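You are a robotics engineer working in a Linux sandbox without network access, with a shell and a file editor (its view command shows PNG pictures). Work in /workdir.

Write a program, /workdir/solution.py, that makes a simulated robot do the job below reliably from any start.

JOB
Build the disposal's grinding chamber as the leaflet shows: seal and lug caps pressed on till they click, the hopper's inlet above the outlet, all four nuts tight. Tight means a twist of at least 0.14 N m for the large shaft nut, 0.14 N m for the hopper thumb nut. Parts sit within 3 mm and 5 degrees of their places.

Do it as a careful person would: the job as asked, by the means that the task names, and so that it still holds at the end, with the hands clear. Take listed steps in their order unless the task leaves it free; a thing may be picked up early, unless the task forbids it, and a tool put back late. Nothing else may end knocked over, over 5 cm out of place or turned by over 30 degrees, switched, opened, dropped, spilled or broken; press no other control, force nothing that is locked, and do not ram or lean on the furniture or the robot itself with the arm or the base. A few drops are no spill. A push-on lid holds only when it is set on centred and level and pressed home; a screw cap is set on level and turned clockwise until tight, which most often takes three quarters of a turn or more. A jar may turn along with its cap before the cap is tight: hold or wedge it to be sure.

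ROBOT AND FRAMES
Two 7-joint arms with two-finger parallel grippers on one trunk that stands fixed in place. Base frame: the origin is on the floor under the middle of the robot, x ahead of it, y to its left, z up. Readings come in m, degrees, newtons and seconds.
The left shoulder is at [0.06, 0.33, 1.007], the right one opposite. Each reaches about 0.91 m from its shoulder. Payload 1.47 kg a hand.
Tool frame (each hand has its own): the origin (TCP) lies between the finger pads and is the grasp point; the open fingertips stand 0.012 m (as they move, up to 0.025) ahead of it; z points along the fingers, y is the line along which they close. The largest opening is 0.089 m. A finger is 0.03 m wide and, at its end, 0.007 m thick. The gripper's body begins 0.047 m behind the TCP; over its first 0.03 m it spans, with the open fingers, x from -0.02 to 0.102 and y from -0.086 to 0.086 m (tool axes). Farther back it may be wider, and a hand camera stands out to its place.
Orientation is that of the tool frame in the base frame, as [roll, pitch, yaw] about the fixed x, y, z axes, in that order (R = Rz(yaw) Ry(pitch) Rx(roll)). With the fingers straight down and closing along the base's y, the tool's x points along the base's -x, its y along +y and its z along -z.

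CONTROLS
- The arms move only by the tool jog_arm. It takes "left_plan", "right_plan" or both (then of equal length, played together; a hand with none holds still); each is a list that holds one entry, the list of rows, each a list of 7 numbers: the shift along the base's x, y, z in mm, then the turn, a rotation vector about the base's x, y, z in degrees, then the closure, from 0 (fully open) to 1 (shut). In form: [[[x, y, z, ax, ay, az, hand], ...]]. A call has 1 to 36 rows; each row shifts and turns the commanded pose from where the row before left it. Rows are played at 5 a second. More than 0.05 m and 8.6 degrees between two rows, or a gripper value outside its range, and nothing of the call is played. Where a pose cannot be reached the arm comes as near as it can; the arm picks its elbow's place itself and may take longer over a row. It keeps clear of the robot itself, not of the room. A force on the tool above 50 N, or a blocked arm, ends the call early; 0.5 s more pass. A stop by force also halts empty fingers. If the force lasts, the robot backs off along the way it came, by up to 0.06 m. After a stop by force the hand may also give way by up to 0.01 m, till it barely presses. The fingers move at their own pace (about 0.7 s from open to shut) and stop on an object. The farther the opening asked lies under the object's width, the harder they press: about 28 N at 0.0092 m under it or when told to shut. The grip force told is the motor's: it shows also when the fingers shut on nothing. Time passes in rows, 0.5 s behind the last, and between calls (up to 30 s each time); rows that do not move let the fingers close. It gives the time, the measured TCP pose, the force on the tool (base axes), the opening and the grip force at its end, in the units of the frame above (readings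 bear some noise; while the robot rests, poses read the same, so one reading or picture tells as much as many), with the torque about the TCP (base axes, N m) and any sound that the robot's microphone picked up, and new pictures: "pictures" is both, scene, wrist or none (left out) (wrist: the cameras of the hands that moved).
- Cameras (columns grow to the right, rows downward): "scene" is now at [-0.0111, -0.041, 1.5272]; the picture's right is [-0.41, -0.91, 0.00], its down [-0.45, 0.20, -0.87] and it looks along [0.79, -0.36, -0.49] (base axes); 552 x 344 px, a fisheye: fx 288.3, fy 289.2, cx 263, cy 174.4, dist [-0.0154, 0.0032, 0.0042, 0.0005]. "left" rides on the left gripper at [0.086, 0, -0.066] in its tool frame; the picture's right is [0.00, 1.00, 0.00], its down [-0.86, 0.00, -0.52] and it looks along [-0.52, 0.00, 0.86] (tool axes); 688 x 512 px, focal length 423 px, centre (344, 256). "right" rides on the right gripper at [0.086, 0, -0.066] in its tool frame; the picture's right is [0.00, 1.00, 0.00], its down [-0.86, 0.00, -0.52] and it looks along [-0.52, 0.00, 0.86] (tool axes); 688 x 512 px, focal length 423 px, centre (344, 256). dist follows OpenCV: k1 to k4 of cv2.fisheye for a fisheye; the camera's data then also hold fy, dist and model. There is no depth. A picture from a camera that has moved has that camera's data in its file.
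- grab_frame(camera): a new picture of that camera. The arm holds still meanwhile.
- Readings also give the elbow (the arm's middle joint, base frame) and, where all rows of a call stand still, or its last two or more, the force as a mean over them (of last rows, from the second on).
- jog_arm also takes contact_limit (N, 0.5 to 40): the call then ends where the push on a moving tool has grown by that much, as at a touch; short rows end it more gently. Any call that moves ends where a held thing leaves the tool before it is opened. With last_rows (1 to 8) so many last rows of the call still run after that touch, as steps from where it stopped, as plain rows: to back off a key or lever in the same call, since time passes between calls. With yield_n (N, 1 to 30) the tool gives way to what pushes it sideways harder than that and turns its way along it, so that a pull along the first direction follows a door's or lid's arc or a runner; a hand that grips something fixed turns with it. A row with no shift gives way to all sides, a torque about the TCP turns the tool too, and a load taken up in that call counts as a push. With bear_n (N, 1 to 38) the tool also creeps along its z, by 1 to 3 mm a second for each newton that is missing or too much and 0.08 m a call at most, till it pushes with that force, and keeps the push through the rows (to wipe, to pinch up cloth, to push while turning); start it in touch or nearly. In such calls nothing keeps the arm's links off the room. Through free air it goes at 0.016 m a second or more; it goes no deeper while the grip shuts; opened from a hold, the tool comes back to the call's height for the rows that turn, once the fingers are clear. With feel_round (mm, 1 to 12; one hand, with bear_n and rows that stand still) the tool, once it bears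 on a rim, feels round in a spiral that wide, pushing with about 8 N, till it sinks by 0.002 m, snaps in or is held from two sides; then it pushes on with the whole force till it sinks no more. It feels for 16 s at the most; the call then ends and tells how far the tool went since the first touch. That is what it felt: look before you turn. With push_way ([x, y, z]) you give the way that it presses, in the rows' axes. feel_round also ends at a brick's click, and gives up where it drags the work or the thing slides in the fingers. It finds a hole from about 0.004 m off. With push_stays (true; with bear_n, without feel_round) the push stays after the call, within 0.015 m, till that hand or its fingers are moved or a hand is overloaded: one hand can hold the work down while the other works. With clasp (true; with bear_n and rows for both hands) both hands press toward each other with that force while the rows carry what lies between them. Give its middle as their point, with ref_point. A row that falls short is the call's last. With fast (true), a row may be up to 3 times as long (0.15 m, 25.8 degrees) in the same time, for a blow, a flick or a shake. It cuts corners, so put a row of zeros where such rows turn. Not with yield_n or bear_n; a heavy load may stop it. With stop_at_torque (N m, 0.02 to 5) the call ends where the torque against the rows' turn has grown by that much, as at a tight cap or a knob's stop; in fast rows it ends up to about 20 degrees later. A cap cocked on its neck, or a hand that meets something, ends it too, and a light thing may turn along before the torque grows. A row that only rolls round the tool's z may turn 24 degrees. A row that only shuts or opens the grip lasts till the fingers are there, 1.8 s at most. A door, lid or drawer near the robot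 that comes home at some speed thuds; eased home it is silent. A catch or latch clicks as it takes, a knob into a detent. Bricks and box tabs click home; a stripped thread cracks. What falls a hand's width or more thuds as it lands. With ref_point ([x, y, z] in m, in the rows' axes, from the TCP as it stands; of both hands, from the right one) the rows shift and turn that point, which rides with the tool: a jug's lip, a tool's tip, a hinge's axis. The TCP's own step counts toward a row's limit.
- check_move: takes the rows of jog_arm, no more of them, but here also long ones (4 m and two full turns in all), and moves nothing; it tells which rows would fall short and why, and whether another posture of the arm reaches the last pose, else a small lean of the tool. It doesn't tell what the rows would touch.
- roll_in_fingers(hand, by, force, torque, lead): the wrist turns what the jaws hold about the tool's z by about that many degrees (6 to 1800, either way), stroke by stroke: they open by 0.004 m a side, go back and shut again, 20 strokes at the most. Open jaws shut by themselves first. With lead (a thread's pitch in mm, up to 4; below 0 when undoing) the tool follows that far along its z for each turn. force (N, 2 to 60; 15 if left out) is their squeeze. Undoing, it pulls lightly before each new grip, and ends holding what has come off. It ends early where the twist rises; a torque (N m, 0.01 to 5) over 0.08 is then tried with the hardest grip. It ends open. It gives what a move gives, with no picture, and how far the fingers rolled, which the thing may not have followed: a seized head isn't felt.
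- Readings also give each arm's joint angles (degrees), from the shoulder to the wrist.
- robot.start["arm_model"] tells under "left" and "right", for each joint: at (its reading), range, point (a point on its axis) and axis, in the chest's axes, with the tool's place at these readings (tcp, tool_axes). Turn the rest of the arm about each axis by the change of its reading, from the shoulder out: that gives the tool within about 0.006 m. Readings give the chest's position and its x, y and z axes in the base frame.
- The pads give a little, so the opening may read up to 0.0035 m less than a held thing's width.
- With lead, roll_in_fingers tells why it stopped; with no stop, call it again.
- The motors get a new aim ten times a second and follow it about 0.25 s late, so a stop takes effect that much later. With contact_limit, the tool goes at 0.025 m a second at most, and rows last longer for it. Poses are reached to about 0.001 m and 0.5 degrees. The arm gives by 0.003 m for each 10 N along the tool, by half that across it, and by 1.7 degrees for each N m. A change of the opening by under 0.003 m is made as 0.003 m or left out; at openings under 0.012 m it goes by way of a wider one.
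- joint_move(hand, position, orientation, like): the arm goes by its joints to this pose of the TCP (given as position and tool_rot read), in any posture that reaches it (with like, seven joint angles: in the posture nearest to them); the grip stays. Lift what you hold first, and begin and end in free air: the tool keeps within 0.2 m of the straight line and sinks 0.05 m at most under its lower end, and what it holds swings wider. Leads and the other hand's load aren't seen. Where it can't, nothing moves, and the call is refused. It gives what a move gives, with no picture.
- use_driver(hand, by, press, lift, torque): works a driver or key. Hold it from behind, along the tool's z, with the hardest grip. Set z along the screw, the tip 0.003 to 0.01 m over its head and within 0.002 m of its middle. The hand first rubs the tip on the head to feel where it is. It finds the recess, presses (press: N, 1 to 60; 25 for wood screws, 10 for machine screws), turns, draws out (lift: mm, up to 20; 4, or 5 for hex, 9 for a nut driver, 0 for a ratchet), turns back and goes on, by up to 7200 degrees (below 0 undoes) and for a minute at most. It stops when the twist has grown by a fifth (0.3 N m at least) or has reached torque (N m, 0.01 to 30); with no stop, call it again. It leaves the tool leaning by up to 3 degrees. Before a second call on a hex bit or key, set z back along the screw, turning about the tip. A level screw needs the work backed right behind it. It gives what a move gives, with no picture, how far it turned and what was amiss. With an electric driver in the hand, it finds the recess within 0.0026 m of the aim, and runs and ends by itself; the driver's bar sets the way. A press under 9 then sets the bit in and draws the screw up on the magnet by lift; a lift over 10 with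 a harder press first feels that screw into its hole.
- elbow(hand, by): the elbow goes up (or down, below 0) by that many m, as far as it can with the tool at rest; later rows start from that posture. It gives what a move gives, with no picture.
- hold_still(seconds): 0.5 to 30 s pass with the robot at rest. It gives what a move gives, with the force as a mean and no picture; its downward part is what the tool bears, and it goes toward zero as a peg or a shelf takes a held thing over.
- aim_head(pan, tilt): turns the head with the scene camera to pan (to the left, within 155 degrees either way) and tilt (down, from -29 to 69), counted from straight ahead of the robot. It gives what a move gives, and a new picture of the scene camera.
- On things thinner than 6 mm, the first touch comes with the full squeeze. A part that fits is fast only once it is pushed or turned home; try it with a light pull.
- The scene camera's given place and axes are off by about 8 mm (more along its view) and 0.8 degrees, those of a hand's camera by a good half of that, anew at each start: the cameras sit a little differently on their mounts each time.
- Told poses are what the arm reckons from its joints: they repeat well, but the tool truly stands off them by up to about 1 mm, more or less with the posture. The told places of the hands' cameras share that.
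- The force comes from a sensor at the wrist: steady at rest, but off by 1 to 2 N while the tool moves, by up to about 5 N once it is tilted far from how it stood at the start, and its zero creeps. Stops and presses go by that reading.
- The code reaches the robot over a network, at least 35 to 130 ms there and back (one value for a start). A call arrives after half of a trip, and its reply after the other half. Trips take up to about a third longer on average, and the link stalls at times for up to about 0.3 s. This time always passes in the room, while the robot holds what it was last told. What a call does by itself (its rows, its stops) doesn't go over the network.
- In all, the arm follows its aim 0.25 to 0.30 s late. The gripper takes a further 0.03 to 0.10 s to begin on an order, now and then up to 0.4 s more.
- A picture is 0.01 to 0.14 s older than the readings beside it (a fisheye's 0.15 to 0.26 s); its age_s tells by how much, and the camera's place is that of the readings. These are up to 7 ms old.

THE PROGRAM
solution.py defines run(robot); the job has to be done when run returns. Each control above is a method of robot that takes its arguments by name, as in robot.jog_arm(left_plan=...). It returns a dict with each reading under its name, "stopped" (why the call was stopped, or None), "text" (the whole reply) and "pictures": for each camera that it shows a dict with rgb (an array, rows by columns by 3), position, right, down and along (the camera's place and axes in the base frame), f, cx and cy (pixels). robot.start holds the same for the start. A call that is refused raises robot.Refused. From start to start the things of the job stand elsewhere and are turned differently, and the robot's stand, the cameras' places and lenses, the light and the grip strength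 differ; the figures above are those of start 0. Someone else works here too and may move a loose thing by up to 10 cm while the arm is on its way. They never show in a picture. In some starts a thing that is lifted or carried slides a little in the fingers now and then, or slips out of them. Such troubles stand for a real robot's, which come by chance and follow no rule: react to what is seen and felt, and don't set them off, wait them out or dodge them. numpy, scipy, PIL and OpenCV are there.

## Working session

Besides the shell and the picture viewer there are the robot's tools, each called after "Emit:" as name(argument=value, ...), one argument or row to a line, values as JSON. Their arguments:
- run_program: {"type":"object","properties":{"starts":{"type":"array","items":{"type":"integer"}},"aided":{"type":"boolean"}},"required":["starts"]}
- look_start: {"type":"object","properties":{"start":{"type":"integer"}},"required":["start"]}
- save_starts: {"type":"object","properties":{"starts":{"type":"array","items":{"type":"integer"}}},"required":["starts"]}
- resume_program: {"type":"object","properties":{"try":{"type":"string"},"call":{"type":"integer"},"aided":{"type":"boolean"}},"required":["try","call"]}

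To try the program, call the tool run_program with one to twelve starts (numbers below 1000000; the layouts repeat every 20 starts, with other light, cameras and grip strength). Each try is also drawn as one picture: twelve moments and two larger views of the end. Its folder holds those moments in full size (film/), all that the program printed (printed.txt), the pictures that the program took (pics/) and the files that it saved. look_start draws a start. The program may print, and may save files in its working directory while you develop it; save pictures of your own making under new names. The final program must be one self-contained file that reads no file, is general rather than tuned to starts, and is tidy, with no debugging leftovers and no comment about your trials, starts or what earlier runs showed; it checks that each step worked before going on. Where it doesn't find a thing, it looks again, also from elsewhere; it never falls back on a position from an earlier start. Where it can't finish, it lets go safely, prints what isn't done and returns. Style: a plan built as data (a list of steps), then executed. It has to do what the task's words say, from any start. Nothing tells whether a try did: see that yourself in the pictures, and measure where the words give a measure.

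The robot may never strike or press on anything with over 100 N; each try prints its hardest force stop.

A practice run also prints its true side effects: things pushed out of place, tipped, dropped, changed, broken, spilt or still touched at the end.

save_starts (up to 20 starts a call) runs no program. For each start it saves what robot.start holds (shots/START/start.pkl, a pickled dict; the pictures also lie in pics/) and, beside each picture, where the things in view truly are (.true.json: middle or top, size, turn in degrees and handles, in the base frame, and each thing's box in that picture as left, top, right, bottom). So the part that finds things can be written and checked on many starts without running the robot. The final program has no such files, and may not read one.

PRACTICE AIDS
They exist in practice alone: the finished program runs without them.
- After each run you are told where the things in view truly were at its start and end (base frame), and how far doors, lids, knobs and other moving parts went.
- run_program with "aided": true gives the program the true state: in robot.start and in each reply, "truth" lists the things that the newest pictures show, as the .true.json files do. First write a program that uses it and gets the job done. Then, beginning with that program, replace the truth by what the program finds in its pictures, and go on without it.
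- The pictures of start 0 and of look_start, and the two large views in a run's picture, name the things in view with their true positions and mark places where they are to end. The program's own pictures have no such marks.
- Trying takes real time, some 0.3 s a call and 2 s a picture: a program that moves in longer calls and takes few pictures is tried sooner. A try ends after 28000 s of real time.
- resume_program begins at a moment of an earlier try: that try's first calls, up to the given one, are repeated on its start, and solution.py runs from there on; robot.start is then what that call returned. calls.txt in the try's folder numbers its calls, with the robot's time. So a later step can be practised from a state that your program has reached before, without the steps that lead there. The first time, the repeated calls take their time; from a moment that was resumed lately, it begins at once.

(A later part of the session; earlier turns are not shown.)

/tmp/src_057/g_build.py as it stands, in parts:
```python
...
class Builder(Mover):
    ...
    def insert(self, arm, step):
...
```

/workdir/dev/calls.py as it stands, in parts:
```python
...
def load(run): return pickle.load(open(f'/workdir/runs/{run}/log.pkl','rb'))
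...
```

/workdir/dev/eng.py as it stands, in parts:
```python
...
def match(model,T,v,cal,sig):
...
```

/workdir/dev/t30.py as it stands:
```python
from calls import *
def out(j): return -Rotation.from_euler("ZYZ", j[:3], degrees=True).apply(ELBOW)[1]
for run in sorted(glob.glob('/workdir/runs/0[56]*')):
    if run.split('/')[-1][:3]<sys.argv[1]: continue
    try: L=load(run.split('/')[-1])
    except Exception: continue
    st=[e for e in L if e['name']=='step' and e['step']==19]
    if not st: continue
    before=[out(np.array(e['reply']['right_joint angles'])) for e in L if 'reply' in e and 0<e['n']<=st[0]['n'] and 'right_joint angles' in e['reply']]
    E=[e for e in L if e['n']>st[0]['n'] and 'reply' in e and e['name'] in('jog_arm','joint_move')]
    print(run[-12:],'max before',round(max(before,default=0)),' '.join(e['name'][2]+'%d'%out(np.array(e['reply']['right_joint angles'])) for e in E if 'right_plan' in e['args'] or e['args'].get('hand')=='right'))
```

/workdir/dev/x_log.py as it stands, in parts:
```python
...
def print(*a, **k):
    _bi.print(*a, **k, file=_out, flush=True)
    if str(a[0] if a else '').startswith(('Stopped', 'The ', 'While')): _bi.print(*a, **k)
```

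```bash
cd /workdir/src; cat g_build.py
```

```text
# ---------------------------------------------------------------- screwing a nut on

SNUG, ENOUGH, TIGHT = 0.11, 0.16, 0.2     # N m; the job asks for 0.14
GIVE = 0.06                     # mm that the hand yields between strokes for each newton that pushes it aside


class Wrench:
    """A hand that turns a nut on its thread, stroke by stroke between two azimuths."""

    def __init__(self, arm, grip, pitch, seat, height, low, high):
        self.arm, self.grip, self.pitch = arm, grip, pitch
        self.seat, self.height = seat, height       # the height of the seat, and that of the nut over it as its turns tell
        self.middle, self.span = (low + high) / 2, high - low
        self.wide = grip.width + 5

    def roll(self, angle, opening):
        count = int(abs(angle) / 23) + 1
        return [self.arm.row(self.pitch * angle / count / 360 * UP, angle / count * UP, opening)] * count + [self.arm.row(opening=opening)]

    def wind_back(self):
        arm = self.arm
        level_with_nut = self.seat + max(0, self.height) + self.grip.tips + fingertips(self.grip.width)
        shift = [*arm.reading("force")[:2] * GIVE, level_with_nut - arm.pose[2, 3]]
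        return [arm.row(opening=self.wide), arm.row(shift, opening=self.wide),
                *self.roll(self.span / 2 - wrap(yaw_of(arm.pose) - self.middle), self.wide)]

    def run_down(self):
        """Makes a few quick strokes, and tells whether the nut has come snug."""
        arm = self.arm
        arm.asked = self.grip.width - 4
        rows, onward = self.wind_back(), [arm.row(), *self.roll(-self.span, arm.asked)]
        again = [arm.row(opening=self.wide), *self.roll(self.span, self.wide), *onward]
        repeats = (ROWS - 1 - len(rows) - len(onward)) // len(again)
        stopped = arm.play([*rows, *onward, *again * repeats, arm.row()], stop_at_torque=SNUG)
        print(f"[{self.height:.1f} M{arm.reading('moment')[2]:.2f} F{norm(arm.reading('force')):.0f}]" if stopped else ".", end="")  # dbg
        if stopped and "torque" not in stopped:
            raise Trouble(stopped)
        if not stopped and not arm.grips:
            raise Trouble("the nut is not between the fingers")
        self.height -= self.pitch * self.span * (repeats + 1) / (1 + bool(stopped)) / 360
        return bool(stopped)

    def tighten(self):
        """Turns on in small steps, and tells the greatest twist that was read at rest."""
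        arm = self.arm
        arm.play(self.wind_back())
        zero, most = arm.reading("moment")[2], 0.0
        arm.open_to(self.grip.width - 12)
        print("{", end="")  # dbg
        for _ in range(int(min(self.span, 60) / 3)):
            arm.play([arm.row(turn=-3 * UP)])
            most = max(most, arm.reading("moment")[2] - zero)
            print(round(100 * (arm.reading("moment")[2] - zero)), end=" ")  # dbg
            if most >= TIGHT:
                break
        print("}", end="")  # dbg
        return most

    def screw(self):
        """Screws the nut tight, and tells its twist."""
        self.arm.play([self.arm.row(-0.5 * UP), *self.roll(-self.span, self.arm.asked)], stop_at_torque=2 * SNUG)
        while self.height > -6 * self.pitch:
            if self.run_down():
                for wanted in (TIGHT, TIGHT, ENOUGH, ENOUGH):
                    if (twist := self.tighten()) >= wanted:
                        print(" stroke", round(self.span))  # dbg
                        return twist
                    if twist < SNUG / 2:
                        break
        raise Trouble("the nut does not get tight")


# ---------------------------------------------------------------- the steps

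SEATED = 2.5                    # the job allows 3
SHAFT_GRIP = Grip(12.4, 12, slack=16)


@dataclass
class Survey:
    """Find a tray to one side of the motor, and its parts."""
    side: float
    tray: Kind
    parts: list
    attempts = 2

    def __str__(self):
        return f"finding the {self.tray.name}"

    def do(self, builder):
        builder.survey(self.side, self.tray, self.parts)


@dataclass
class Chore:
    """Something that is done to the motor as a whole."""
    text: str
    do: object
    attempts = 3

    def __str__(self):
        return self.text


@dataclass
class Mount:
    """Put a part on. Heights count from its seat, which is given in the frame of the motor or of the fitted `guide`."""
    kind: Kind
    seat: np.ndarray
    entry: float                # the height at which it begins to slide over something
    rests: float = 0.0          # the height up to which it may stay before it is pressed, screwed or let fall
    guide: Kind = MOTOR
    snaps: float = 0.0          # the force with which it is pressed on till it clicks
    pitch: float = 0.0          # of its thread
    drop: float = 0.0           # the height at which the fingers have to let it go
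    blind: bool = False         # whether it hides its seat, which is then looked at beforehand
    attempts = 8

    def __str__(self):
        return f"fitting a {self.kind.name}"

    def do(self, builder):
        builder.mount(self)


class Builder(Mover):
    def __init__(self, robot):
        super().__init__(robot)
        self.home = None                        # where the motor stood, if it has been drawn nearer
        self.part, self.twist = None, 0.0       # the part that is being fitted, and its twist once it is screwed tight

    def carry_out(self, step):
        """Does a step. After a mishap it frees the hand, looks where things are now, and goes on from there."""
        for attempt in range(step.attempts):
            try:
                if attempt:
                    self.recover(step)
                return step.do(self)
            except Trouble as trouble:
                print(f"While {step}: {trouble}.")
        raise Trouble("it went wrong too often")

    def release(self, step):
        """Frees the hand that was at work. A part that is down on its seat stays there."""
        if arm := self.active:
            if arm.load and self.over_seat(step) and self.height(step) <= step.rests + 2:
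                arm.load = None
            self.free_hand(arm)

    def recover(self, step):
        self.release(step)
        near = self.part and apart(self.part.pose, self.seat(step)) < 60
        if self.motor:
            self.relocate(self.motor, self.main)
        if self.part and not (near and self.locate(self.main, step)):
            self.retrieve(self.part)

    def withdraw(self, step):
        try:
            self.release(step)
            self.clear_hands()
        except Trouble as trouble:
            print(f"The hands are not clear: {trouble}.")

    # where the part is to go

    def guide(self, step):
        return next(thing for thing in (self.motor, *self.fitted) if thing.kind is step.guide)

    def seat(self, step):
        guide = self.guide(step)
        return (guide.pose if guide.kind.period else frame(guide.place, self.motor.pose[:3, :3])) @ step.seat

    def height(self, step):
        return self.part.place[2] - self.seat(step)[2, 3]

    def over_seat(self, step):
        return apart(self.part.pose, self.seat(step)) < SEATED

    def seated(self, step):
        fast = any(arm.clicked for arm in self.arms) if step.snaps else self.twist or not step.pitch
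        return fast and self.over_seat(step) and self.height(step) < SEATED + step.drop

    def examine(self, thing, view, turns=(0,)):
        """A thing that has hardly moved, as a picture shows it; it may have made one of the turns."""
        slack, others = [1, 1, 0.5, 0, 0, 2 * bool(thing.kind.period)], self.things(thing)
        starts = [thing.pose @ level(yaw=turn) for turn in turns] + search(thing.kind, view, thing.place, 6, [yaw_of(thing.pose)])[:1]
        return max((fit(thing.kind, pose, [view], slack, others, (4, 3, 2, 1.5, 1, 1)) for pose in starts), key=lambda seen: seen.score)

    def track(self, guide, view):
        """Updates the pose of the motor or a fitted part from a picture, and tells whether it is still about where it was."""
        seen = self.examine(guide, view, (-7, -3.5, 0, 3.5, 7) if guide.kind is FLYWHEEL else (0,))
        print("  track", guide.kind.name.split()[-1], (seen.place - guide.place).round(1), round(wrap(yaw_of(seen.pose) - yaw_of(guide.pose)), 1), round(seen.score, 2))  # dbg
        if seen.score < 0.4:
            return False
        riders = {MOTOR: self.fitted, FLYWHEEL: [t for t in self.fitted if t.kind in (LUG, CAP)]}.get(guide.kind, [])
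        for rider in riders:
            rider.pose = seen.pose @ inv(guide.pose) @ rider.pose
        guide.pose = seen.pose
        return True

    def sight(self, guide, view):
        if not self.track(guide, view):
            raise Trouble(f"the {guide.kind.name} is no longer where it was")

    def locate(self, arm, step):
        """Looks for the part on or over its seat, from several sides if need be, and tells whether it is there."""
        part, tilt = self.part, 5 * bool(step.drop)
        slack = [0.5, 0.5, 4, tilt, tilt, 3 * bool(part.kind.period)]
        for turn in (None, 0, 60, -60):
            view = arm.look() if turn is None else self.overlook(arm, self.seat(step)[:3, 3], 230, turn)
            self.track(self.guide(step), view)
            seat = self.seat(step)
            for height in np.arange(0, step.entry, 5):
                seen = fit(part.kind, shifted(seat, height * UP), [view], slack, self.things(part), WIDE)
                if seen.score > 0.5 and apart(seen.pose, seat) < SEATED and (part.kind.hue is None or has_colour(seen, view)):
                    print("  CONFIRM", turn or "", (seen.place - seat[:3, 3]).round(1), round(wrap(yaw_of(seen.pose) - yaw_of(seat)), 1), round(tilt_of(seen.pose), 1) or "", round(seen.score, 2))  # dbg
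                    part.pose = seen.pose
                    return True
        return False

    # fitting a part

    def mount(self, step):
        if not self.part:
            self.part = min((t for t in self.loose if t.kind is step.kind), key=lambda t: apart(t.pose, self.motor.pose))
            self.twist, self.arms[0].clicked, self.arms[1].clicked = 0.0, False, False
        if not self.seated(step) and not (self.locate(self.put_on(step), step) and self.seated(step)):
            raise Trouble("it does not show on its seat")
        off = norm(self.part.place - self.seat(step)[:3, 3])
        print(f"Fitted: {step.kind.name}, {off:.1f} mm off" + (f", {self.twist:.2f} N m." if step.pitch else "."))
        self.part.pose = level(self.part.place - self.height(step) * UP, yaw_of(self.part.pose))
        self.loose.remove(self.part)
        self.fitted.append(self.part)
        self.part = None

    def put_on(self, step):
        """Brings the part onto its seat, makes it fast and lets go. Returns the arm that did it."""
        part, strokes = self.part, self.strokes(step) if step.pitch else {}
        facing = {arm: high for arm, (_, high) in strokes.items()}
        goal, lift = shifted(self.seat(step), step.drop * UP), step.entry + HOVER - step.drop
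        arm = (self.take_again if self.over_seat(step) else self.fetch)(step, goal, lift, facing)
        if not self.over_seat(step) or self.height(step) > step.rests + 2:
            self.insert(arm, step)
        if step.pitch:
            arm.load = None
            self.twist = Wrench(arm, step.kind.grip, step.pitch, self.seat(step)[2, 3], self.height(step), *strokes[arm]).screw()
        if step.snaps:
            self.press(arm, step)
        self.let_go(arm, part.kind.grip)
        return arm

    def fetch(self, step, goal, lift, facing):
        route = self.prepare(self.part, goal, lift, facing)
        if step.blind:
            self.travel(route.arm, shifted(goal @ route.give, (lift + 20) * UP), step.kind.grip.wide)
            self.sight(self.guide(step), route.arm.look())
        self.pick(self.part, route)
        return route.arm

    def take_again(self, step, goal, lift, facing):
        """Takes hold of a part that is on the way down to its seat."""
        grip, route = step.kind.grip, self.route(self.part, goal, lift, step.kind.grip.lean, facing, goal)
        if not (arm := route.arm):
            raise Trouble("it is out of reach")
        height = self.height(step)
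        self.travel(arm, shifted(self.seat(step) @ route.give, max(step.entry + HOVER, height + 20) * UP), grip.wide - 2)
        self.track(self.guide(step), arm.look())
        self.reach_round(arm, shifted(self.seat(step) @ route.give, height * UP))
        self.shut(arm, grip)
        arm.load, arm.hold, arm.taken = self.part, inv(route.give), None
        arm.settle()
        return arm

    def insert(self, arm, step):
        def lower(limit):
            arm.feel(shifted(arm.pose, (step.drop - 3 - self.height(step)) * UP), 1.8, limit)

        arm.clicked = False
        self.travel(arm, shifted(self.seat(step), (step.entry + HOVER) * UP) @ inv(arm.hold))
        for _ in range(2):
            self.gauge(arm, view := arm.look())
            if not step.blind:
                self.sight(self.guide(step), view)
            tool = self.seat(step) @ inv(arm.hold)
            arm.glide(shifted(tool, (step.entry + 3) * UP), 4)
            arm.feel(shifted(tool, (step.drop - 3) * UP), 1.8)
            print("  down", (self.part.place - self.seat(step)[:3, 3]).round(1), round(arm.reading("force")[2]))  # dbg
            if self.height(step) > step.rests + 1:
                lower(6)
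                print("  again", (self.part.place - self.seat(step)[:3, 3]).round(1), round(arm.reading("force")[2]))  # dbg
            if self.height(step) > step.rests + 2 and arm.grips and not step.drop:
                arm.play([arm.row()] * 3, bear_n=8, feel_round=3, push_way=[0, 0, -1])
                print("  FELT", (self.part.place - self.seat(step)[:3, 3]).round(1), arm.reading("force"))  # dbg
                lower(4)
            missed = step.blind and self.height(step) < step.rests / 2 - 2
            if self.height(step) <= step.rests + 2 and arm.grips and not missed:
                return
            arm.feel(shifted(arm.pose, (step.entry + HOVER - self.height(step)) * UP), 3, 9)
        raise Trouble("it does not go on")

    def press(self, arm, step):
        """Presses the held part on till it clicks. A soft one is let go and pressed on its top."""
        grip = step.kind.grip
        if grip.soft:
            self.let_go(arm, grip, step.kind.shape.high + 4)
            arm.open_to(grip.width - 15)
        start = arm.pose
        for more in (0, 5, 10):
            arm.feel(shifted(start, -40 * UP), 1.5, step.snaps + more)
            print("  press", more, arm.clicked, round(arm.pose[2, 3] - self.seat(step)[2, 3] - fingertips(arm.opening), 1), round(arm.reading("force")[2]))  # dbg
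            if grip.soft or not arm.clicked:
                arm.play(arm.rows_to(start, 3))
            if arm.clicked:
                return
        raise Trouble("it does not click")

    def strokes(self, step):
        """For each arm that can turn a nut on its seat, the azimuths between which it can."""
        seat, grip, strokes = self.seat(step), step.kind.grip, {}
        for arm in self.arms:
            azimuths = arm.radial(seat[:3, 3]) + np.arange(-178, 179, 4)
            tools = [frame(seat[:3, 3]) @ grasp(grip, azimuth, 0) for azimuth in azimuths]
            free = np.isfinite(self.strain(arm, tools, grip.wide - 2, step.entry + HOVER, self.things(self.part)))
            runs = np.flatnonzero(np.diff(np.r_[0, free, 0])).reshape(-1, 2)
            if len(runs) and np.diff(runs).max() > 4:
                first, last = runs[np.diff(runs).argmax()]
                middle, half = (azimuths[first] + azimuths[last - 1]) / 2, min(57, (azimuths[last - 1] - azimuths[first]) / 2)
                strokes[arm] = middle - half, middle + half
        if not strokes:
            raise Trouble("no hand has room to turn it")
        return strokes

    def true_up(self):
        """Turns the flywheel, which has play on its shaft, back by a cap, and then each lug by itself."""
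        (wheel,), caps, lugs = ([t for t in self.fitted if t.kind is kind] for kind in (FLYWHEEL, CAP, LUG))
        arm = self.main
        for allowed in np.linspace(2.2, 4, 12):                 # the job allows 5
            view = self.overlook(arm, wheel.place, 200, wrap(yaw_of(self.motor.pose) + 90 - arm.radial(wheel.place), 180))
            self.sight(self.motor, view)
            self.sight(wheel, view)
            for lug in lugs:
                lug.pose = self.examine(lug, view, range(-12, 13, 6)).pose
            askew = {t: wrap(yaw_of(t.pose) - yaw_of(self.motor.pose), t.kind.period) for t in (wheel, *lugs)}
            print("  askew", np.round(list(askew.values()), 1))  # dbg
            if not (thing := next((t for t in askew if abs(askew[t]) > allowed), None)):
                return
            if thing is wheel:
                self.twiddle(arm, min(caps, key=lambda cap: apart(cap.pose, arm.pose)), wheel.place, -askew[wheel])
            else:                               # a lug swings on a little by itself
                self.twiddle(arm, thing, thing.place, -0.8 * askew[thing])
        raise Trouble("they stay askew")

    def twiddle(self, arm, part, pivot, angle):
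        """Takes hold of a fitted part and turns it about a pivot; softly, as a jerk would swing the lugs."""
        grip = part.kind.grip
        tools = [level(part.place, yaw_of(self.motor.pose if part.kind is CAP else part.pose)) @ grasp(grip, azimuth, 0) for azimuth in (0, 180)]
        tool = tools[self.strain(arm, tools, grip.wide, 30, self.things()).argmin()]
        self.travel(arm, shifted(tool, 35 * UP), grip.wide)
        self.reach_round(arm, tool)
        for wider in (2.2, -1):
            arm.open_to(grip.width + wider)
        arm.settle()
        arm.glide(level(pivot, angle) @ level(-pivot) @ arm.pose, 1)
        arm.settle()
        arm.open_to(grip.width + 2.2)
        self.let_go(arm, grip)

    # the motor as a whole

    def needs(self, motor):
        """The arms and the places of their tools that are the hardest to reach, for a pose of the motor."""
        nuts = [(self.main, motor @ stud @ shifted(grasp(THUMB_NUT.grip, 0, 0), 35 * UP)) for stud in STUDS]
        arm = self.nearest_arm(next(t for t in self.loose if t.kind is GASKET).place)
        return nuts + [(arm, frame(motor[:3, 3] + 45 * UP) @ grasp(GASKET.grip, arm.radial(motor[:3, 3]) - 90, 0, 1))]

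    def comfortable(self, motors, margin):
        fine = np.ones(len(motors), bool)
        for column in zip(*map(self.needs, motors)):
            arm = column[0][0]
            places = [pose[:3, 3] + (REACH_MARGIN + margin) * heading(arm.radial(pose[:3, 3])) for _, pose in column]
            fine &= arm.reaches([frame(place, attitude(arm.radial(place))) for place in places])
        return fine

    def draw_motor(self):
        """Pulls the motor by its shaft until the hands reach all its studs."""
        for _ in range(3):
            if self.comfortable([self.motor.pose], 2)[0]:
                return
            back = bearing(-self.motor.place)
            shifts = np.array([far * heading(back + aside) for far in range(15, 181, 5) for aside in range(-60, 61, 6)])
            shifts = shifts[self.comfortable([shifted(self.motor.pose, shift) for shift in shifts], 10)]
            if not len(shifts):
                break
            base = Shape(*[solid for solid in MOTOR.shape.solids if solid.rough])
            gaps = np.min([self.clearance(base, [shifted(self.motor.pose, share * shift + 8 * UP) for shift in shifts],
                                          self.things(self.motor), 8) for share in (0.5, 1)], 0)
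            best = (norm(shifts, axis=1) + 15 * (8 - gaps)).argmin()
            print("DRAW", shifts[best].round(), gaps[best].round())  # dbg
            self.pull(self.main, shifts[best])
        raise Trouble("the motor's studs are out of reach")

    def pull(self, arm, shift):
        grip = SHAFT_GRIP
        tools = [frame(self.motor.place) @ grasp(grip, bearing(shift) + side * turn, lean)
                 for lean in range(0, 31, 5) for turn in (90, 105, 120, 135) for side in (-1, 1)]
        costs = self.strain(arm, tools, grip.wide, 50, self.things()) + np.arange(len(tools))
        if not np.isfinite(costs).any():
            raise Trouble("the motor is out of reach")
        on_shaft = inv(self.motor.pose) @ tools[costs.argmin()]
        self.travel(arm, shifted(self.motor.pose @ on_shaft, 50 * UP), grip.wide)
        self.sight(self.motor, arm.look())
        self.reach_round(arm, self.motor.pose @ on_shaft)
        self.shut(arm, grip)
        self.home = self.motor.place if self.home is None else self.home
        arm.glide(shifted(arm.pose, shift * (1 + 2 / norm(shift))), 4)
        self.let_go(arm, grip, 50)
        self.move_motor(shifted(self.motor.pose, shift))
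        self.relocate(self.motor, arm)
        print("  motor", (self.motor.place - self.home).round(1), round(yaw_of(self.motor.pose), 1))  # dbg

    def return_motor(self):
        for _ in range(3):
            if self.home is None or norm(way := (self.home - self.motor.place) * (1, 1, 0)) < 25:
                return
            print("RETURN", way.round(1), round(yaw_of(self.motor.pose), 1))  # dbg
            self.push(way / norm(way), norm(way))
        raise Trouble("the motor is not back in its place")

    def push(self, ahead, distance):
        """Pushes the motor with shut fingers: low on its body so that it can't tip, and in one go, as jerks would swing the lugs."""
        point = self.motor.place + (55 - FLANGE) * UP - 70 * ahead
        turns, leans = np.array([(turn, lean) for turn in range(-30, 31, 10) for lean in np.arange(FLAT + 1, 86, 2)]).T
        tools = [frame(point - fingertips(0) * axes[:, 2], axes) for axes in map(attitude, bearing(ahead) + turns, leans)]
        costs = {arm: sum(self.strain(arm, [shifted(tool, -back * ahead) for tool in tools], 0, 0, self.things()) for back in (5, 55))
                 + abs(turns) for arm in self.arms}
        arm = min(costs, key=lambda arm: costs[arm].min() + 20 * (arm is not self.active))
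        if not np.isfinite(costs[arm]).any():
            raise Trouble("no hand has room to push the motor")
        touch = tools[costs[arm].argmin()]
        print("   lean", arm.side, round(180 - tilt_of(touch)), turns[costs[arm].argmin()], np.isfinite(costs[arm]).sum(), costs[arm].min().round())  # dbg
        ready, went = shifted(touch, -55 * ahead), np.zeros(3)
        over = self.aloft(arm, ready)
        print("   joints", *arm.solve([over, ready, shifted(touch, distance * ahead)])[0].round().astype(int), (over - ready)[:3, 3].round())  # dbg
        self.travel(arm, ready, 0)
        if arm.feel(shifted(touch, 15 * ahead), 4):
            start, give = arm.pose, 10 * ahead + 4.5 * UP       # the arm gives that much, and is not to bear down on the motor
            arm.play([arm.row(give), *arm.rows_to(shifted(start, distance * ahead), 10)], contact_limit=36)
            went = apart(arm.pose, start) * ahead
            self.move_motor(shifted(self.motor.pose, went))
        arm.play(arm.rows_to(shifted(arm.pose, -30 * ahead), 8))
        arm.glide(shifted(ready, went), 8)
        arm.glide(shifted(over, went))
        self.relocate(self.motor, arm)
        print("  back", (self.motor.place - self.home).round(1), round(yaw_of(self.motor.pose), 1))  # dbg

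    def clear_hands(self):
        for arm in self.arms:
            self.rest(arm)


# ---------------------------------------------------------------- the plan

PLAN = [
    Chore("finding the motor", Builder.find_motor),
    Survey(-90, PARTS_TRAY, [RING, FLYWHEEL, SEAL, SPACER, SHAFT_NUT, CAP, CAP, LUG, LUG, THUMB_NUT, THUMB_NUT, THUMB_NUT]),
    Survey(90, HOPPER_TRAY, [GASKET, HOPPER]),
    Chore("drawing the motor within reach", Builder.draw_motor),
    Mount(SEAL, level(), entry=50, rests=9, snaps=30),
    Mount(SPACER, level(9 * UP), entry=41),
    Mount(FLYWHEEL, level(19 * UP), entry=31),
    Mount(SHAFT_NUT, level(40 * UP), entry=10, rests=8.5, pitch=1.25),
    *[Mount(LUG, shifted(pin, 4 * UP), entry=15, guide=FLYWHEEL) for pin in PINS],
    *[Mount(CAP, shifted(pin, 13.5 * UP), entry=5.5, rests=2.5, guide=FLYWHEEL, snaps=16) for pin in PINS],
    Chore("truing up the flywheel and its lugs", Builder.true_up),
    Mount(RING, level(), entry=51),
    Mount(GASKET, level(), entry=51, rests=36.5, drop=34, guide=RING, blind=True),
    Mount(HOPPER, level(8 * UP), entry=43, blind=True),
    *[Mount(THUMB_NUT, shifted(stud, 13 * UP), entry=13, rests=7, pitch=1.0, blind=True) for stud in STUDS],
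    Chore("pushing the motor back to its place", Builder.return_motor),
    Chore("clearing the hands", Builder.clear_hands),
]


def run(robot):
    builder = Builder(robot)
    for number, step in enumerate(PLAN):
        try:
            builder.carry_out(step)
        except Exception as trouble:
            print(f"Stopped while {step}: {trouble}.")
            print("Not done: " + "; ".join(map(str, PLAN[number:])) + ".")
            builder.withdraw(step)
            return
    print("The grinding chamber is built.")
```

```bash
cd /workdir/dev; python3 t30.py 057; python3 calls.py 057_start250 293 325 | cut -c1-220; grep -n -B12 -A3 "does not click" ../runs/057_start255/out.txt | cut -c1-150; grep -h -A4 "^  down" ../runs/05[357]*/out.txt | grep -B1 "press" | grep -v '^--' | grep -c "press 0 True"; grep -h "press " ../runs/05[357]*/out.txt | awk '{print $2,$3}' | sort | uniq -c
```

```text
057_start240 max before 191 g146 i126 g125 g46 g61 g67 g64 g57 g122 i161 i47
057_start242 max before 192 g124 i165 g164 g50 g56 g54 g55 g57 g124 i80 i97 i47
057_start243 max before 245 g142 i164 g164 g101 g103 g100 g102 g102 g145 i124 i97 i48
057_start244 max before 203 g28 i130 g130 g45 g51 g56 g55 g52 g125 i132 i97 i47
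057_start249 max before 222 g143 i97 i148 g148 g-95 g-88 g-67 g-68 g-77 g132 i101 i97 i47
057_start251 max before 195 g116 i106 g106 g2 g15 g22 g22 g17 g93 i99 i97 i47
057_start252 max before 239 g88 i156 g156 g97 g98 g97 g98 g98 g148 i121 i96 i48
057_start254 max before 193 g84 i78 g78 g-36 g-16 g5 g5 g0 g60 i77 i97 i48
057_start255 max before 204 g72 i75 g75 g-35 g-14 g-3 g-5 g-15 g70 i123 i97 i48
057_start257 max before 185 g30 i96 i154 g154 g213 g195 g168 g175 g184 g171 i95 i97 i48
294 535 jog_a r 2 [ 0.  0. 43.  0.  0.  0.]  -> [ 611.6 -122.6  982.7] az82 w24.8 F [-0.2 -0.1  0.5] M0.00 
295 538 joint r    -> [ 619.5 -366.9  982.5] az-30 w24.8 F [-0.3 -0.3  0.7] M0.00 
296 538 jog_a r 1 [0. 0. 0. 0. 0. 0.]  -> [ 619.5 -367.   982.5] az-30 w24.8 F [-0.3 -0.2  0.7] M0.00 
299 542 jog_a r 8 [  -0.5   -0.1 -172.7   -0.2    0.1    0. ]  -> [ 618.9 -366.3  809.2] az-30 w24.8 F [-0.4 -0.3  1. ] M0.00 
300 544 jog_a r 5 [  0.1  -0.7 -16.9   0.3  -0.1   0. ] {'contact_limit': 4.0} -> [ 618.9 -367.   792.5] az-30 w24.8 F [-0.5 -0.6  0.8] M0.00 
303 547 jog_a r 3 [  0.2   0.5 -10.5  -0.2  -0.1  -0.1] {'contact_limit': 4.0} -> [ 618.7 -366.8  782.4] az-30 w24.8 F [-0.6 -0.3  0.3] M0.01 
304 549 jog_a r 7 [  0.4   0.3 -12.8  -0.2  -0.1   0. ] {'contact_limit': 4.0} -> [ 619.4 -367.1  769.3] az-30 w24.8 F [-0.6 -0.6  0.5] M0.00 
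305 550 jog_a r 1 [0. 0. 0. 0. 0. 0.]  -> [ 619.3 -367.1  769.3] az-30 w14.9 F [-0.7 -0.3  0.9] M0.01 
309 554 jog_a r 4 [ 0.  0. 40.  0.  0.  0.]  -> [ 618.9 -367.   809.6] az-30 w14.9 F [-0.9 -0.2  0.4] M-0.01 
312 557 jog_a r 8 [  0.   0. 174.   0.   0.   0.]  -> [ 619.1 -367.   983.5] az-30 w14.9 F [-0.4  0.1  1.1] M0.01 
313 560 joint r    -> [618.2 -58.6 983.4] az84 w14.9 F [-0.3 -0.9  1. ] M0.00 
314 561 jog_a r 3 [ -0.   -0.3 -50.5  -0.1  -0.   -0.1]  -> [618.8 -58.9 933. ] az84 w14.9 F [-0.3  0.   1. ] M0.00 
317 564 jog_a r 2 [ 0.1  1.3 -5.   0.  -0.   0.1]  -> [618.6 -58.4 928.5] az84 w14.9 F [-0.4 -0.3  0.9] M0.01 
318 566 jog_a r 7 [  0.3   0.4 -12.    0.   -0.1  -0. ] {'contact_limit': 4.0} -> [618.8 -57.4 923. ] az84 w14.9 F [-0.9 -0.5  1.9] M0.00 stopped in row 7 (right hand): the force on the tool changed by as much as was ask
319 569 jog_a r 27 [  0.   0. -40.   0.   0.   0.] {'contact_limit': 16} -> [621.3 -56.1 921.7] az84 w14.9 F [-0.8 -0.5  2.7] M0.01 stopped in row 12 (right hand): the force on the tool changed by as much as was asked; t
320 570 jog_a r 2 [-2.5 -1.3  1.3 -0.3  0.7 -0.1]  -> [619.  -57.9 921.6] az84 w14.9 F [-0.1 -0.9  1.6] M0.00 
321 573 jog_a r 26 [ -0.2   0.5 -38.6   0.2   0.1  -0.1] {'contact_limit': 21} -> [620.  -59.5 917.8] az83 w14.9 F [-0.5 -1.8  3.1] M0.00 stopped in row 15 (right hand): the force on the tool changed by as much as was as
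322 574 jog_a r 2 [-1.2  2.1  5.2 -0.1  0.3  0.3]  -> [617.6 -58.3 920.4] az84 w14.9 F [-0.8 -2.5  0.9] M0.00 
323 578 jog_a r 25 [  1.2   0.9 -37.4   0.3  -0.3  -0.1] {'contact_limit': 26} -> [620.3 -59.1 917.7] az84 w14.9 F [-2.9 -3.2  3.6] M0.01 stopped in row 17 (right hand): the force on the tool changed by as much as was as
324 579 jog_a r 2 [-1.5  1.7  5.3  0.   0.3  0. ]  -> [618.5 -58.6 919.7] az84 w14.9 F [-0.7 -4.2  0.7] M0.00 
121-  spot [-0.23  0.2   0.37] -0.0 0.87
122-  spot [ 0.25 -0.2  -0.15] 0.0 0.9
123-  grip 14.8 28.0 [ 0.  -0.5  0.4]
124-  firm [0. 0. 0.] 0.0 0.8
125-  firm [ 0.3  0.4 -0. ] 0.1 0.89
126-  firm [-0.3  0.1 -0. ] 0.2 0.84
127-  track flywheel [0.3 0.  0.1] 0.0 0.9
128-  down [0.5 0.6 3.6] 1
129-  again [0.6 0.8 3.4] 2
130-  press 0 False -0.1 3
131-  press 5 False -0.6 3
132-  press 10 False -0.8 3
133:While fitting a lug cap: it does not click.
134-  search 0 0 0 0 [ 0. -0. -0.] 0.73
135-  track flywheel [-0.9 -0.1  0.3] 1.2 0.93
136-  track flywheel [ 0.3  0.4 -0.1] -0.1 0.89
137-  track flywheel [-0.4 -0.1 -0. ] -0.2 0.89
138-  CONFIRM 60 [-0.5  0.2  2. ] 0.0  0.54
139-  track flywheel [-0.1  0.1 -0.1] 0.1 0.92
140-  grip 14.8 27.8 [-0.2 -0.1  0.2]
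141-  press 0 False 2.2 2
142-  press 5 False 1.3 2
143-  press 10 False -0.6 2
144:While fitting a lug cap: it does not click.
145-  search 0 0 0 0 [ 0. -0. -0.] 0.8
146-  track flywheel [-0.1 -0.2  0.3] -0.9 0.93
147-  CONFIRM  [-0.2  0.4  0.8] 0.0  0.81
99
      3 0 False
    101 0 True
      3 10 False
      3 5 False
```

```bash
cd /workdir/dev; python3 - <<'E'
import glob,re
rows=[]
for f in sorted(glob.glob('/workdir/runs/0[3-5]*/out.txt')):
    if f.split('/')[-2][:3]<'038': continue
    L=open(f).read().split('\n'); cur=None
    for i,l in enumerate(L):
        if 'PICK' in l: cur=l
        if l.startswith('  press 0') and cur and 'lug cap' in cur:
            j=i-1; pre=[]
            while re.match(r'  (down|again|FELT)',L[j]): pre.insert(0,L[j].strip()); j-=1
            firm=[x.strip() for x in L[max(0,j-3):j+1] if 'firm' in x][-1:]
            conf=[x.strip() for x in L[i:i+8] if 'CONFIRM' in x][:1]
            if pre:
                h=float(re.findall(r'-?\d+\.\d*',pre[-1])[2])
                rows.append((h,f.split('/')[-2],pre,l.strip(),firm,conf))
rows.sort()
import numpy as np
print(len(rows), np.histogram([r[0] for r in rows],np.arange(-1,5.1,.25)))
for r in rows[-26:]: print(r[1],*r[2],'|',r[3],'|',*r[4],'|',*r[5])
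print([ (r[0],r[1]) for r in rows if 'False' in r[3]])
E
grep -n "CAP\b" ../src/b_catalogue.py; grep -n -A8 "^CAP" ../src/b_catalogue.py; grep -n -A8 "^FLYWHEEL" ../src/b_catalogue.py; ls ../runs/057_start250/pics | sed -n 95,125p
```

```text
116 (array([ 2,  5, 10, 15, 18,  7, 11,  2,  0,  0,  1,  1,  2,  8,  9,  6, 11,
        2,  4,  0,  0,  0,  0,  0]), array([-1.  , -0.75, -0.5 , -0.25,  0.  ,  0.25,  0.5 ,  0.75,  1.  ,
        1.25,  1.5 ,  1.75,  2.  ,  2.25,  2.5 ,  2.75,  3.  ,  3.25,
        3.5 ,  3.75,  4.  ,  4.25,  4.5 ,  4.75,  5.  ]))
043_start137 down [ 0.2 -0.2  2.7] 0 | press 0 True -0.2 2 | firm [-0.6 -0.6 -0. ] 0.0 0.82 | CONFIRM  [-0.1  0.2  0.1] 0.0  0.88
043_start137 down [ 0.5 -0.4  2.7] 0 | press 0 True 0.2 2 | firm [ 0.  -0.4  0. ] 0.1 0.9 | CONFIRM  [-0.   0.  -0.2] 0.0  0.83
057_start243 down [ 0.5 -0.9  2.7] 1 | press 0 True -1.1 1 | firm [-0.3 -0.7 -0. ] 0.3 0.82 | CONFIRM  [ 0.   0.1 -0.1] -0.0  0.86
044_start125 down [-0.2  1.9  2.8] 0 | press 0 True 0.2 2 | firm [ 0.  -0.3 -0. ] 0.1 0.86 | CONFIRM  [ 0.2 -0.   0.2] -0.0  0.85
053_start213 down [-0.   0.   2.8] 0 | press 0 True 0.7 3 | firm [-0.4 -0.   0. ] 0.1 0.78 | CONFIRM  [-0.  -0.1 -0.3] 0.0  0.76
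055_start229 down [0.6 0.  2.8] 1 | press 0 True 0.9 2 | firm [0.2 0.7 0. ] 0.1 0.92 | CONFIRM  [0.  0.2 0. ] 0.0  0.87
057_start251 down [ 0.3 -0.8  2.8] 0 | press 0 True -0.9 2 | firm [ 0.  -0.2 -0. ] 0.1 0.7 | CONFIRM  [0.1 0.2 0.2] 0.0  0.83
038_start114 down [0.1 0.7 2.9] 0 | press 0 True 0.4 2 | firm [-0.4 -0.3  0. ] 0.1 0.74 | CONFIRM  [ 0.  -0.1 -0.3] 0.0  0.72
057_start252 down [-0.5  0.4  2.9] 0 | press 0 True 0.2 2 | firm [-0.2 -0.3 -0. ] 0.1 0.78 | CONFIRM  [ 0.1 -0.1  0.4] 0.0  0.83
038_start114 down [0.3 0.2 3. ] 0 | press 0 True -0.8 2 | firm [-0.4 -0.   0. ] 0.8 0.89 | CONFIRM  [0.3 0.  0.5] -0.0  0.82
044_start126 down [0.1 0.5 3. ] 0 | press 0 True -0.7 1 | firm [-0.4  0.1 -0. ] 0.2 0.85 | CONFIRM  [ 0.  -0.1  0.2] 0.0  0.86
053_start201 down [ 0.3 -0.1  3. ] 0 | press 0 True 0.7 2 | firm [-0.2 -0.1 -0. ] 0.1 0.8 | CONFIRM  [-0.   0.1 -0.1] 0.0  0.89
053_start207 down [-0.2 -0.1  3. ] 2 | press 0 True 0.0 4 | firm [-0.   0.3  0. ] 0.0 0.83 | CONFIRM  [ 0.  -0.  -0.3] 0.0  0.77
038_start115 down [-0.5  0.1  3.1] 1 | press 0 True -0.1 2 | firm [-1.3 -0.2 -0. ] 0.2 0.85 | CONFIRM  [-0.1  0.  -0.4] 0.0  0.79
038_start117 down [ 0.2 -0.1  3.1] 1 | press 0 False 3.2 2 | firm [ 0.7 -0.3  0. ] 0.2 0.86 | CONFIRM  [-0.   0.3  3.4] 0.0  0.58
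044_start125 down [-0.1  0.6  3.1] 2 | press 0 True -0.2 2 | firm [-0.6 -0.  -0. ] 0.2 0.89 | CONFIRM  [ 0.2 -0.   0.3] 0.0  0.75
044_start136 down [ 0.5 -0.5  3.1] 1 | press 0 True 0.3 2 | firm [0.3 0.2 0. ] 1.5 0.64 | CONFIRM  [-0.  -0.1 -0.4] 0.0  0.78
055_start233 down [-0.4 -0.2  3.1] 2 | press 0 True -0.6 4 | firm [-0.4  0.6  0. ] 0.1 0.78 | CONFIRM  [-0.  -0.1 -0.4] -0.0  0.83
038_start106 down [1.4 0.7 3.2] 1 | press 0 False 4.9 4 | firm [-0.1 -0.1 -0. ] 0.2 0.81 | CONFIRM  [ 0.1 -0.3  2. ] 0.0  0.64
053_start202 down [ 0.9 -0.2  3.2] 1 | press 0 True -0.2 2 | firm [ 0.3  0.2 -0. ] 0.2 0.93 | CONFIRM  [-0.   0.  -0.1] 0.0  0.85
053_start206 down [0.5 0.2 3.4] 2 | press 0 True -0.5 3 | firm [ 0.1 -0.1  0. ] 0.1 0.75 | CONFIRM  [-0.2  0.2 -0.6] 0.0  0.79
057_start255 down [0.5 0.6 3.6] 1 again [0.6 0.8 3.4] 2 | press 0 False -0.1 3 | firm [-0.3  0.1 -0. ] 0.2 0.84 |
038_start113 down [-0.2  0.3  3.5] 1 | press 0 True -0.3 1 | firm [-0.  -0.1 -0. ] 0.0 0.78 | CONFIRM  [ 0.1  0.  -0.1] -0.0  0.89
038_start116 down [-0.1  0.8  3.6] 2 again [0.7 0.9 3.5] 2 | press 0 False 4.7 2 | firm [-0.   0.6 -0. ] 0.0 0.94 | CONFIRM  [0.1 0.2 2.8] 0.0  0.66
053_start205 down [-0.4  0.5  3.5] 1 | press 0 True 0.3 2 | firm [-0.4  0.4  0. ] 0.0 0.86 | CONFIRM  [ 0.1 -0.1  0.3] 0.0  0.73
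057_start250 down [-0.1  0.6  3.5] 2 | press 0 False 3.3 3 | firm [-1.  -0.6 -0. ] 0.2 0.74 |
[(3.1, '038_start117'), (3.2, '038_start106'), (3.4, '057_start255'), (3.5, '038_start116'), (3.5, '057_start250')]
111:CAP = Kind("lug cap", Shape(Round(7.45, 0, 9.15), Round(6.5, 9.15, 10, show="t")), hue=22, face=(1, 6, 10), grip=Grip(14.8, 1.5, lean=0))
144:    postures(CAP, Round(7.35, 0, 9.3, 3.3, show="tbsl"), Round(6.6, 9.3, 10, show="t")),
111:CAP = Kind("lug cap", Shape(Round(7.45, 0, 9.15), Round(6.5, 9.15, 10, show="t")), hue=22, face=(1, 6, 10), grip=Grip(14.8, 1.5, lean=0))
112-RING = Kind("grind ring", Shape(Round(54, 0, 36, 50.35, show="tbshl")), face=(51.5, 53, 36),
113-            grip=Grip(5.5, 24.5, offset=51.2, slack=11, lean=15))
114-GASKET = Kind("body gasket", Shape(Round(63.7, 1.4, 8.1, 54.65, show="tbshl"), Round(63, 0, 1.4, 55.5, show="")), hue=6, face=(57, 62, 8),
115-              grip=Grip(10.7, 1.5, offset=58.5, lean=0))
116-HOPPER = Kind("hopper", Shape(
117-    Round(68, 0, 5, 55, show="tbs"), Round(58.5, 5, 60, 55, show="tbs"),
118-    *[Round(58.5 - 4 * k, 60 + 5.75 * (k - 1), 60 + 5.75 * k, 37.8, show="") for k in (1, 2, 3, 4)],
119-    Round(42.5, 83, 105, 37.8), *ears(0, 5, (65.6, 17.7)),
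102:FLYWHEEL = Kind("flywheel", Shape(
103-    Round(47, 0, 4), Round(14, 4, 20, 6.75, show="tbs"),
104-    *[solid for pin in PINS for solid in (Round(3.45, 4, 13, at=pin), Round(2.5, 13, 19, at=pin, show="ts"))],
105-    *[mark(2.6, 4, level(39 * heading(side + angle))) for side in (90, 270) for angle in range(-40, 41, 20)]),
106-    period=180, face=(16, 44, 4), grip=Grip(26.4, 5.5, lean=40))
107-SHAFT_NUT = Kind("shaft nut", Shape(Round(12.3, 0, 12.1, 4.25, show="th"), Round(12.8, 3, 11.2, 5, show="bs")),
108-                 hue=42, face=(6, 12, 12), grip=Grip(26, 3, lean=0))
109-LUG = Kind("swivel lug", Shape(Round(8.5, 0, 9, 4, show="tbsl"), mark(4.5, 9), Slab(mirrored([(6.2, 5.8), (15.3, 4.15)]), 0, 9, joined=True)),
110-           period=360, face=(5, 7.5, 9), grip=Grip(16.8, 1.5, lean=15, step=180))
238_right.json
238_right.png
242_right.json
242_right.png
247_right.json
247_right.png
271_right.json
271_right.png
276_right.json
276_right.png
280_right.json
280_right.png
287_right.json
287_right.png
290_right.json
290_right.png
295_right.json
295_right.png
301_right.json
301_right.png
307_right.json
307_right.png
311_right.json
311_right.png
317_right.json
317_right.png
320_right.json
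320_right.png
325_right.json
325_right.png
332_right.json
```

```bash
cd /workdir/dev; ls ../runs/057_start250/pics | sed -n 125,150p | tr '\n' ' '; python3 calls.py 057_start250 324 345 | cut -c1-200; python3 - <<'E'
from PIL import Image
import glob
P='/workdir/runs/057_start250/pics/'
fs=[P+f'{n}_right.png' for n in (311,317,320,325,332)]
import os
fs=[f for f in sorted(glob.glob(P+'3[1-3]*_right.png'))][:8]
print(fs)
W=Image.new('RGB',(1400,700))
for i,f in enumerate(fs):
    W.paste(Image.open(f).crop((244,190,444,390)).resize((350,350),Image.LANCZOS),(350*(i%4),350*(i//4)))
W.save('/tmp/a.png')
E
```

```text
332_right.json 332_right.png 337_right.json 337_right.png 341_right.json 341_right.png 347_right.json 347_right.png 350_right.json 350_right.png 356_right.json 356_right.png 371_right.json 371_right.png 373_right.json 373_right.png 376_right.json 376_right.png 379_right.json 379_right.png 382_right.json 382_right.png 386_right.json 386_right.png 390_right.json 390_right.png 324 579 jog_a r 2 [-1.5  1.7  5.3  0.   0.3  0. ]  -> [618.5 -58.6 919.7] az84 w14.9 F [-0.7 -4.2  0.7] M0.00 
326 581 jog_a r 1 [0. 0. 0. 0. 0. 0.]  -> [618.7 -56.5 921. ] az84 w22.4 F [-0.6 -0.2  0.9] M0.01  heard: thud
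327 585 jog_a r 16 [ 0.   0.  61.5  0.   0.   0. ] {'contact_limit': 9} -> [618.8 -57.  982.5] az84 w22.4 F [-0.7 -0.5  0.6] M0.00 
328 587 joint r    -> [ 570.1 -110.4 1094.1] az23 w22.4 F [-0.4 -0.5  0.6] M0.02 
333 606 joint r    -> [ 575.4  -81.3 1027.7] az26 w22.4 F [-0.3 -0.1  1. ] M0.00 
336 610 joint r    -> [ 614.4 -109.2 1027.9] az86 w22.4 F [-0.7 -0.1  1. ] M-0.06 
339 616 joint r    -> [ 579.   -33.  1027.8] az-34 w22.4 F [-0.3 -0.3  1. ] M0.04 
342 620 joint r    -> [ 575.6  -82.5 1053.3] az26 w22.4 F [-0.7 -0.2  1.1] M-0.01 
345 624 joint r    -> [ 473.2 -120.3  982.7] az58 w22.4 F [-0.8  0.   0.9] M0.00 
['/workdir/runs/057_start250/pics/311_right.png', '/workdir/runs/057_start250/pics/317_right.png', '/workdir/runs/057_start250/pics/320_right.png', '/workdir/runs/057_start250/pics/325_right.png', '/workdir/runs/057_start250/pics/332_right.png', '/workdir/runs/057_start250/pics/337_right.png']
```

View /tmp/a.png

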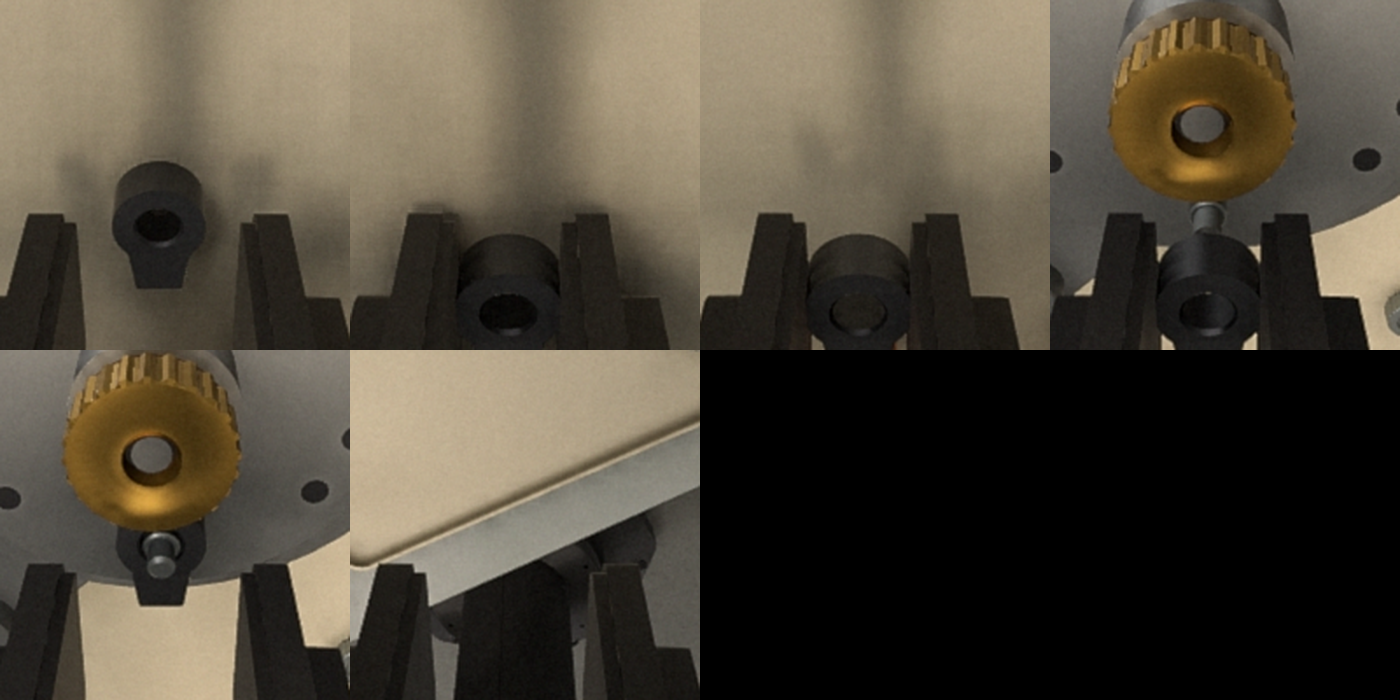

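```bash
cd /workdir/dev; python3 - <<'E'
from PIL import Image
P='/workdir/runs/057_start250/pics/'
W=Image.new('RGB',(1400,700))
for i,n in enumerate((341,347,350,356,371,373,376,379)):
    W.paste(Image.open(P+f'{n}_right.png').crop((244,190,444,390)).resize((350,350),Image.LANCZOS),(350*(i%4),350*(i//4)))
W.save('/tmp/a.png')
import pickle
L=pickle.load(open('../runs/057_start250/log.pkl','rb'))
for e in L:
    if 'reply' in e and 317<=e['n']<=326 and e['name']=='jog_arm':
        r=e['reply']; print(e['n'], r['right_tool_rot'], r['right_moment'], r['right_force'], r['text'][:330].replace('\n',' | '))
E
```

```text
317 [179.9, -0.3, 83.9] [0.06, -0.05, 0.01] [-0.4, -0.3, 0.9] clock: 564.1 | left_position: [0.3003, 0.4099, 1.0689] | left_tool_rot: [-179.9, 0.0, 0.0] | left_force: [0.1, 0.4, 0.1] | left_moment: [-0.07, 0.02, 0.01] | left_opening: 0.0888 | left_finger_force: 0.0 | left_joint angles: [-17.3, -44.6, -0.6, 137.0, -0.5, 87.6, -17.8] | left_elbow: [-0.101, 0.2801, 1.2519] | right_position: [0.6186, -0.0584, 0
318 [179.8, -0.3, 83.8] [0.05, -0.15, 0.0] [-0.9, -0.5, 1.9] clock: 566.0 | left_position: [0.3002, 0.4099, 1.0689] | left_tool_rot: [-179.9, 0.0, 0.0] | left_force: [0.2, 0.3, 0.1] | left_moment: [-0.06, 0.04, 0.01] | left_opening: 0.0888 | left_finger_force: 0.0 | left_joint angles: [-17.3, -44.6, -0.6, 137.0, -0.5, 87.6, -17.8] | left_elbow: [-0.101, 0.2801, 1.2519] | right_position: [0.6188, -0.0574, 0
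319 [179.1, -0.7, 83.9] [0.07, -0.08, 0.01] [-0.8, -0.5, 2.7] clock: 569.0 | left_position: [0.3002, 0.4099, 1.0689] | left_tool_rot: [-179.9, 0.0, 0.0] | left_force: [0.2, 0.1, 0.4] | left_moment: [-0.03, 0.03, 0.0] | left_opening: 0.0888 | left_finger_force: 0.0 | left_joint angles: [-17.3, -44.6, -0.6, 137.0, -0.5, 87.6, -17.8] | left_elbow: [-0.101, 0.2801, 1.2519] | right_position: [0.6213, -0.0561, 0.
320 [179.7, -0.1, 83.9] [0.09, 0.0, 0.0] [-0.1, -0.9, 1.6] clock: 570.0 | left_position: [0.3002, 0.4098, 1.069] | left_tool_rot: [-179.9, 0.0, 0.0] | left_force: [0.3, 0.0, 0.1] | left_moment: [0.0, 0.04, 0.0] | left_opening: 0.0888 | left_finger_force: 0.1 | left_joint angles: [-17.3, -44.6, -0.6, 137.0, -0.5, 87.6, -17.8] | left_elbow: [-0.101, 0.2801, 1.2519] | right_position: [0.619, -0.0579, 0.9216
321 [179.5, -0.4, 83.5] [0.02, -0.06, 0.0] [-0.5, -1.8, 3.1] clock: 573.4 | left_position: [0.3002, 0.4099, 1.069] | left_tool_rot: [-179.9, 0.0, 0.0] | left_force: [-0.2, 0.0, 0.4] | left_moment: [-0.01, -0.04, -0.01] | left_opening: 0.0888 | left_finger_force: 0.0 | left_joint angles: [-17.3, -44.6, -0.6, 137.0, -0.5, 87.6, -17.8] | left_elbow: [-0.101, 0.2801, 1.2519] | right_position: [0.62, -0.0595, 0
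322 [-179.9, 0.0, 83.9] [0.0, -0.11, 0.0] [-0.8, -2.5, 0.9] clock: 574.4 | left_position: [0.3002, 0.4098, 1.069] | left_tool_rot: [-179.9, 0.0, 0.0] | left_force: [-0.2, 0.1, 0.4] | left_moment: [-0.03, -0.03, 0.0] | left_opening: 0.0888 | left_finger_force: 0.1 | left_joint angles: [-17.3, -44.6, -0.6, 137.0, -0.5, 87.6, -17.8] | left_elbow: [-0.101, 0.2801, 1.2519] | right_position: [0.6176, -0.0583, 0
323 [179.5, -0.3, 83.8] [0.07, -0.1, 0.01] [-2.9, -3.2, 3.6] clock: 578.4 | left_position: [0.3002, 0.4098, 1.069] | left_tool_rot: [-179.9, 0.0, 0.0] | left_force: [-0.4, 0.4, 0.6] | left_moment: [-0.08, -0.05, 0.0] | left_opening: 0.0888 | left_finger_force: 0.1 | left_joint angles: [-17.3, -44.6, -0.6, 137.0, -0.5, 87.6, -17.8] | left_elbow: [-0.101, 0.2801, 1.2519] | right_position: [0.6203, -0.0591, 0
324 [179.5, -0.2, 83.7] [0.11, -0.06, 0.0] [-0.7, -4.2, 0.7] clock: 579.4 | left_position: [0.3003, 0.4098, 1.069] | left_tool_rot: [-179.9, 0.0, 0.0] | left_force: [-0.2, 0.3, 0.8] | left_moment: [-0.05, -0.03, 0.0] | left_opening: 0.0888 | left_finger_force: 0.1 | left_joint angles: [-17.3, -44.6, -0.6, 137.0, -0.5, 87.6, -17.8] | left_elbow: [-0.101, 0.2801, 1.2519] | right_position: [0.6185, -0.0586, 0
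326 [179.9, -0.3, 83.8] [0.03, -0.08, 0.01] [-0.6, -0.2, 0.9] clock: 581.4 | left_position: [0.3003, 0.4099, 1.0689] | left_tool_rot: [-179.9, 0.0, 0.0] | left_force: [-0.3, 0.4, 0.5] | left_mean force: [-0.38, 0.27, 0.46] | left_moment: [-0.07, -0.05, 0.0] | left_opening: 0.0888 | left_finger_force: 0.1 | left_joint angles: [-17.3, -44.6, -0.6, 137.0, -0.5, 87.6, -17.8] | left_elbow: [-0.101, 0.2801, 1.251
```

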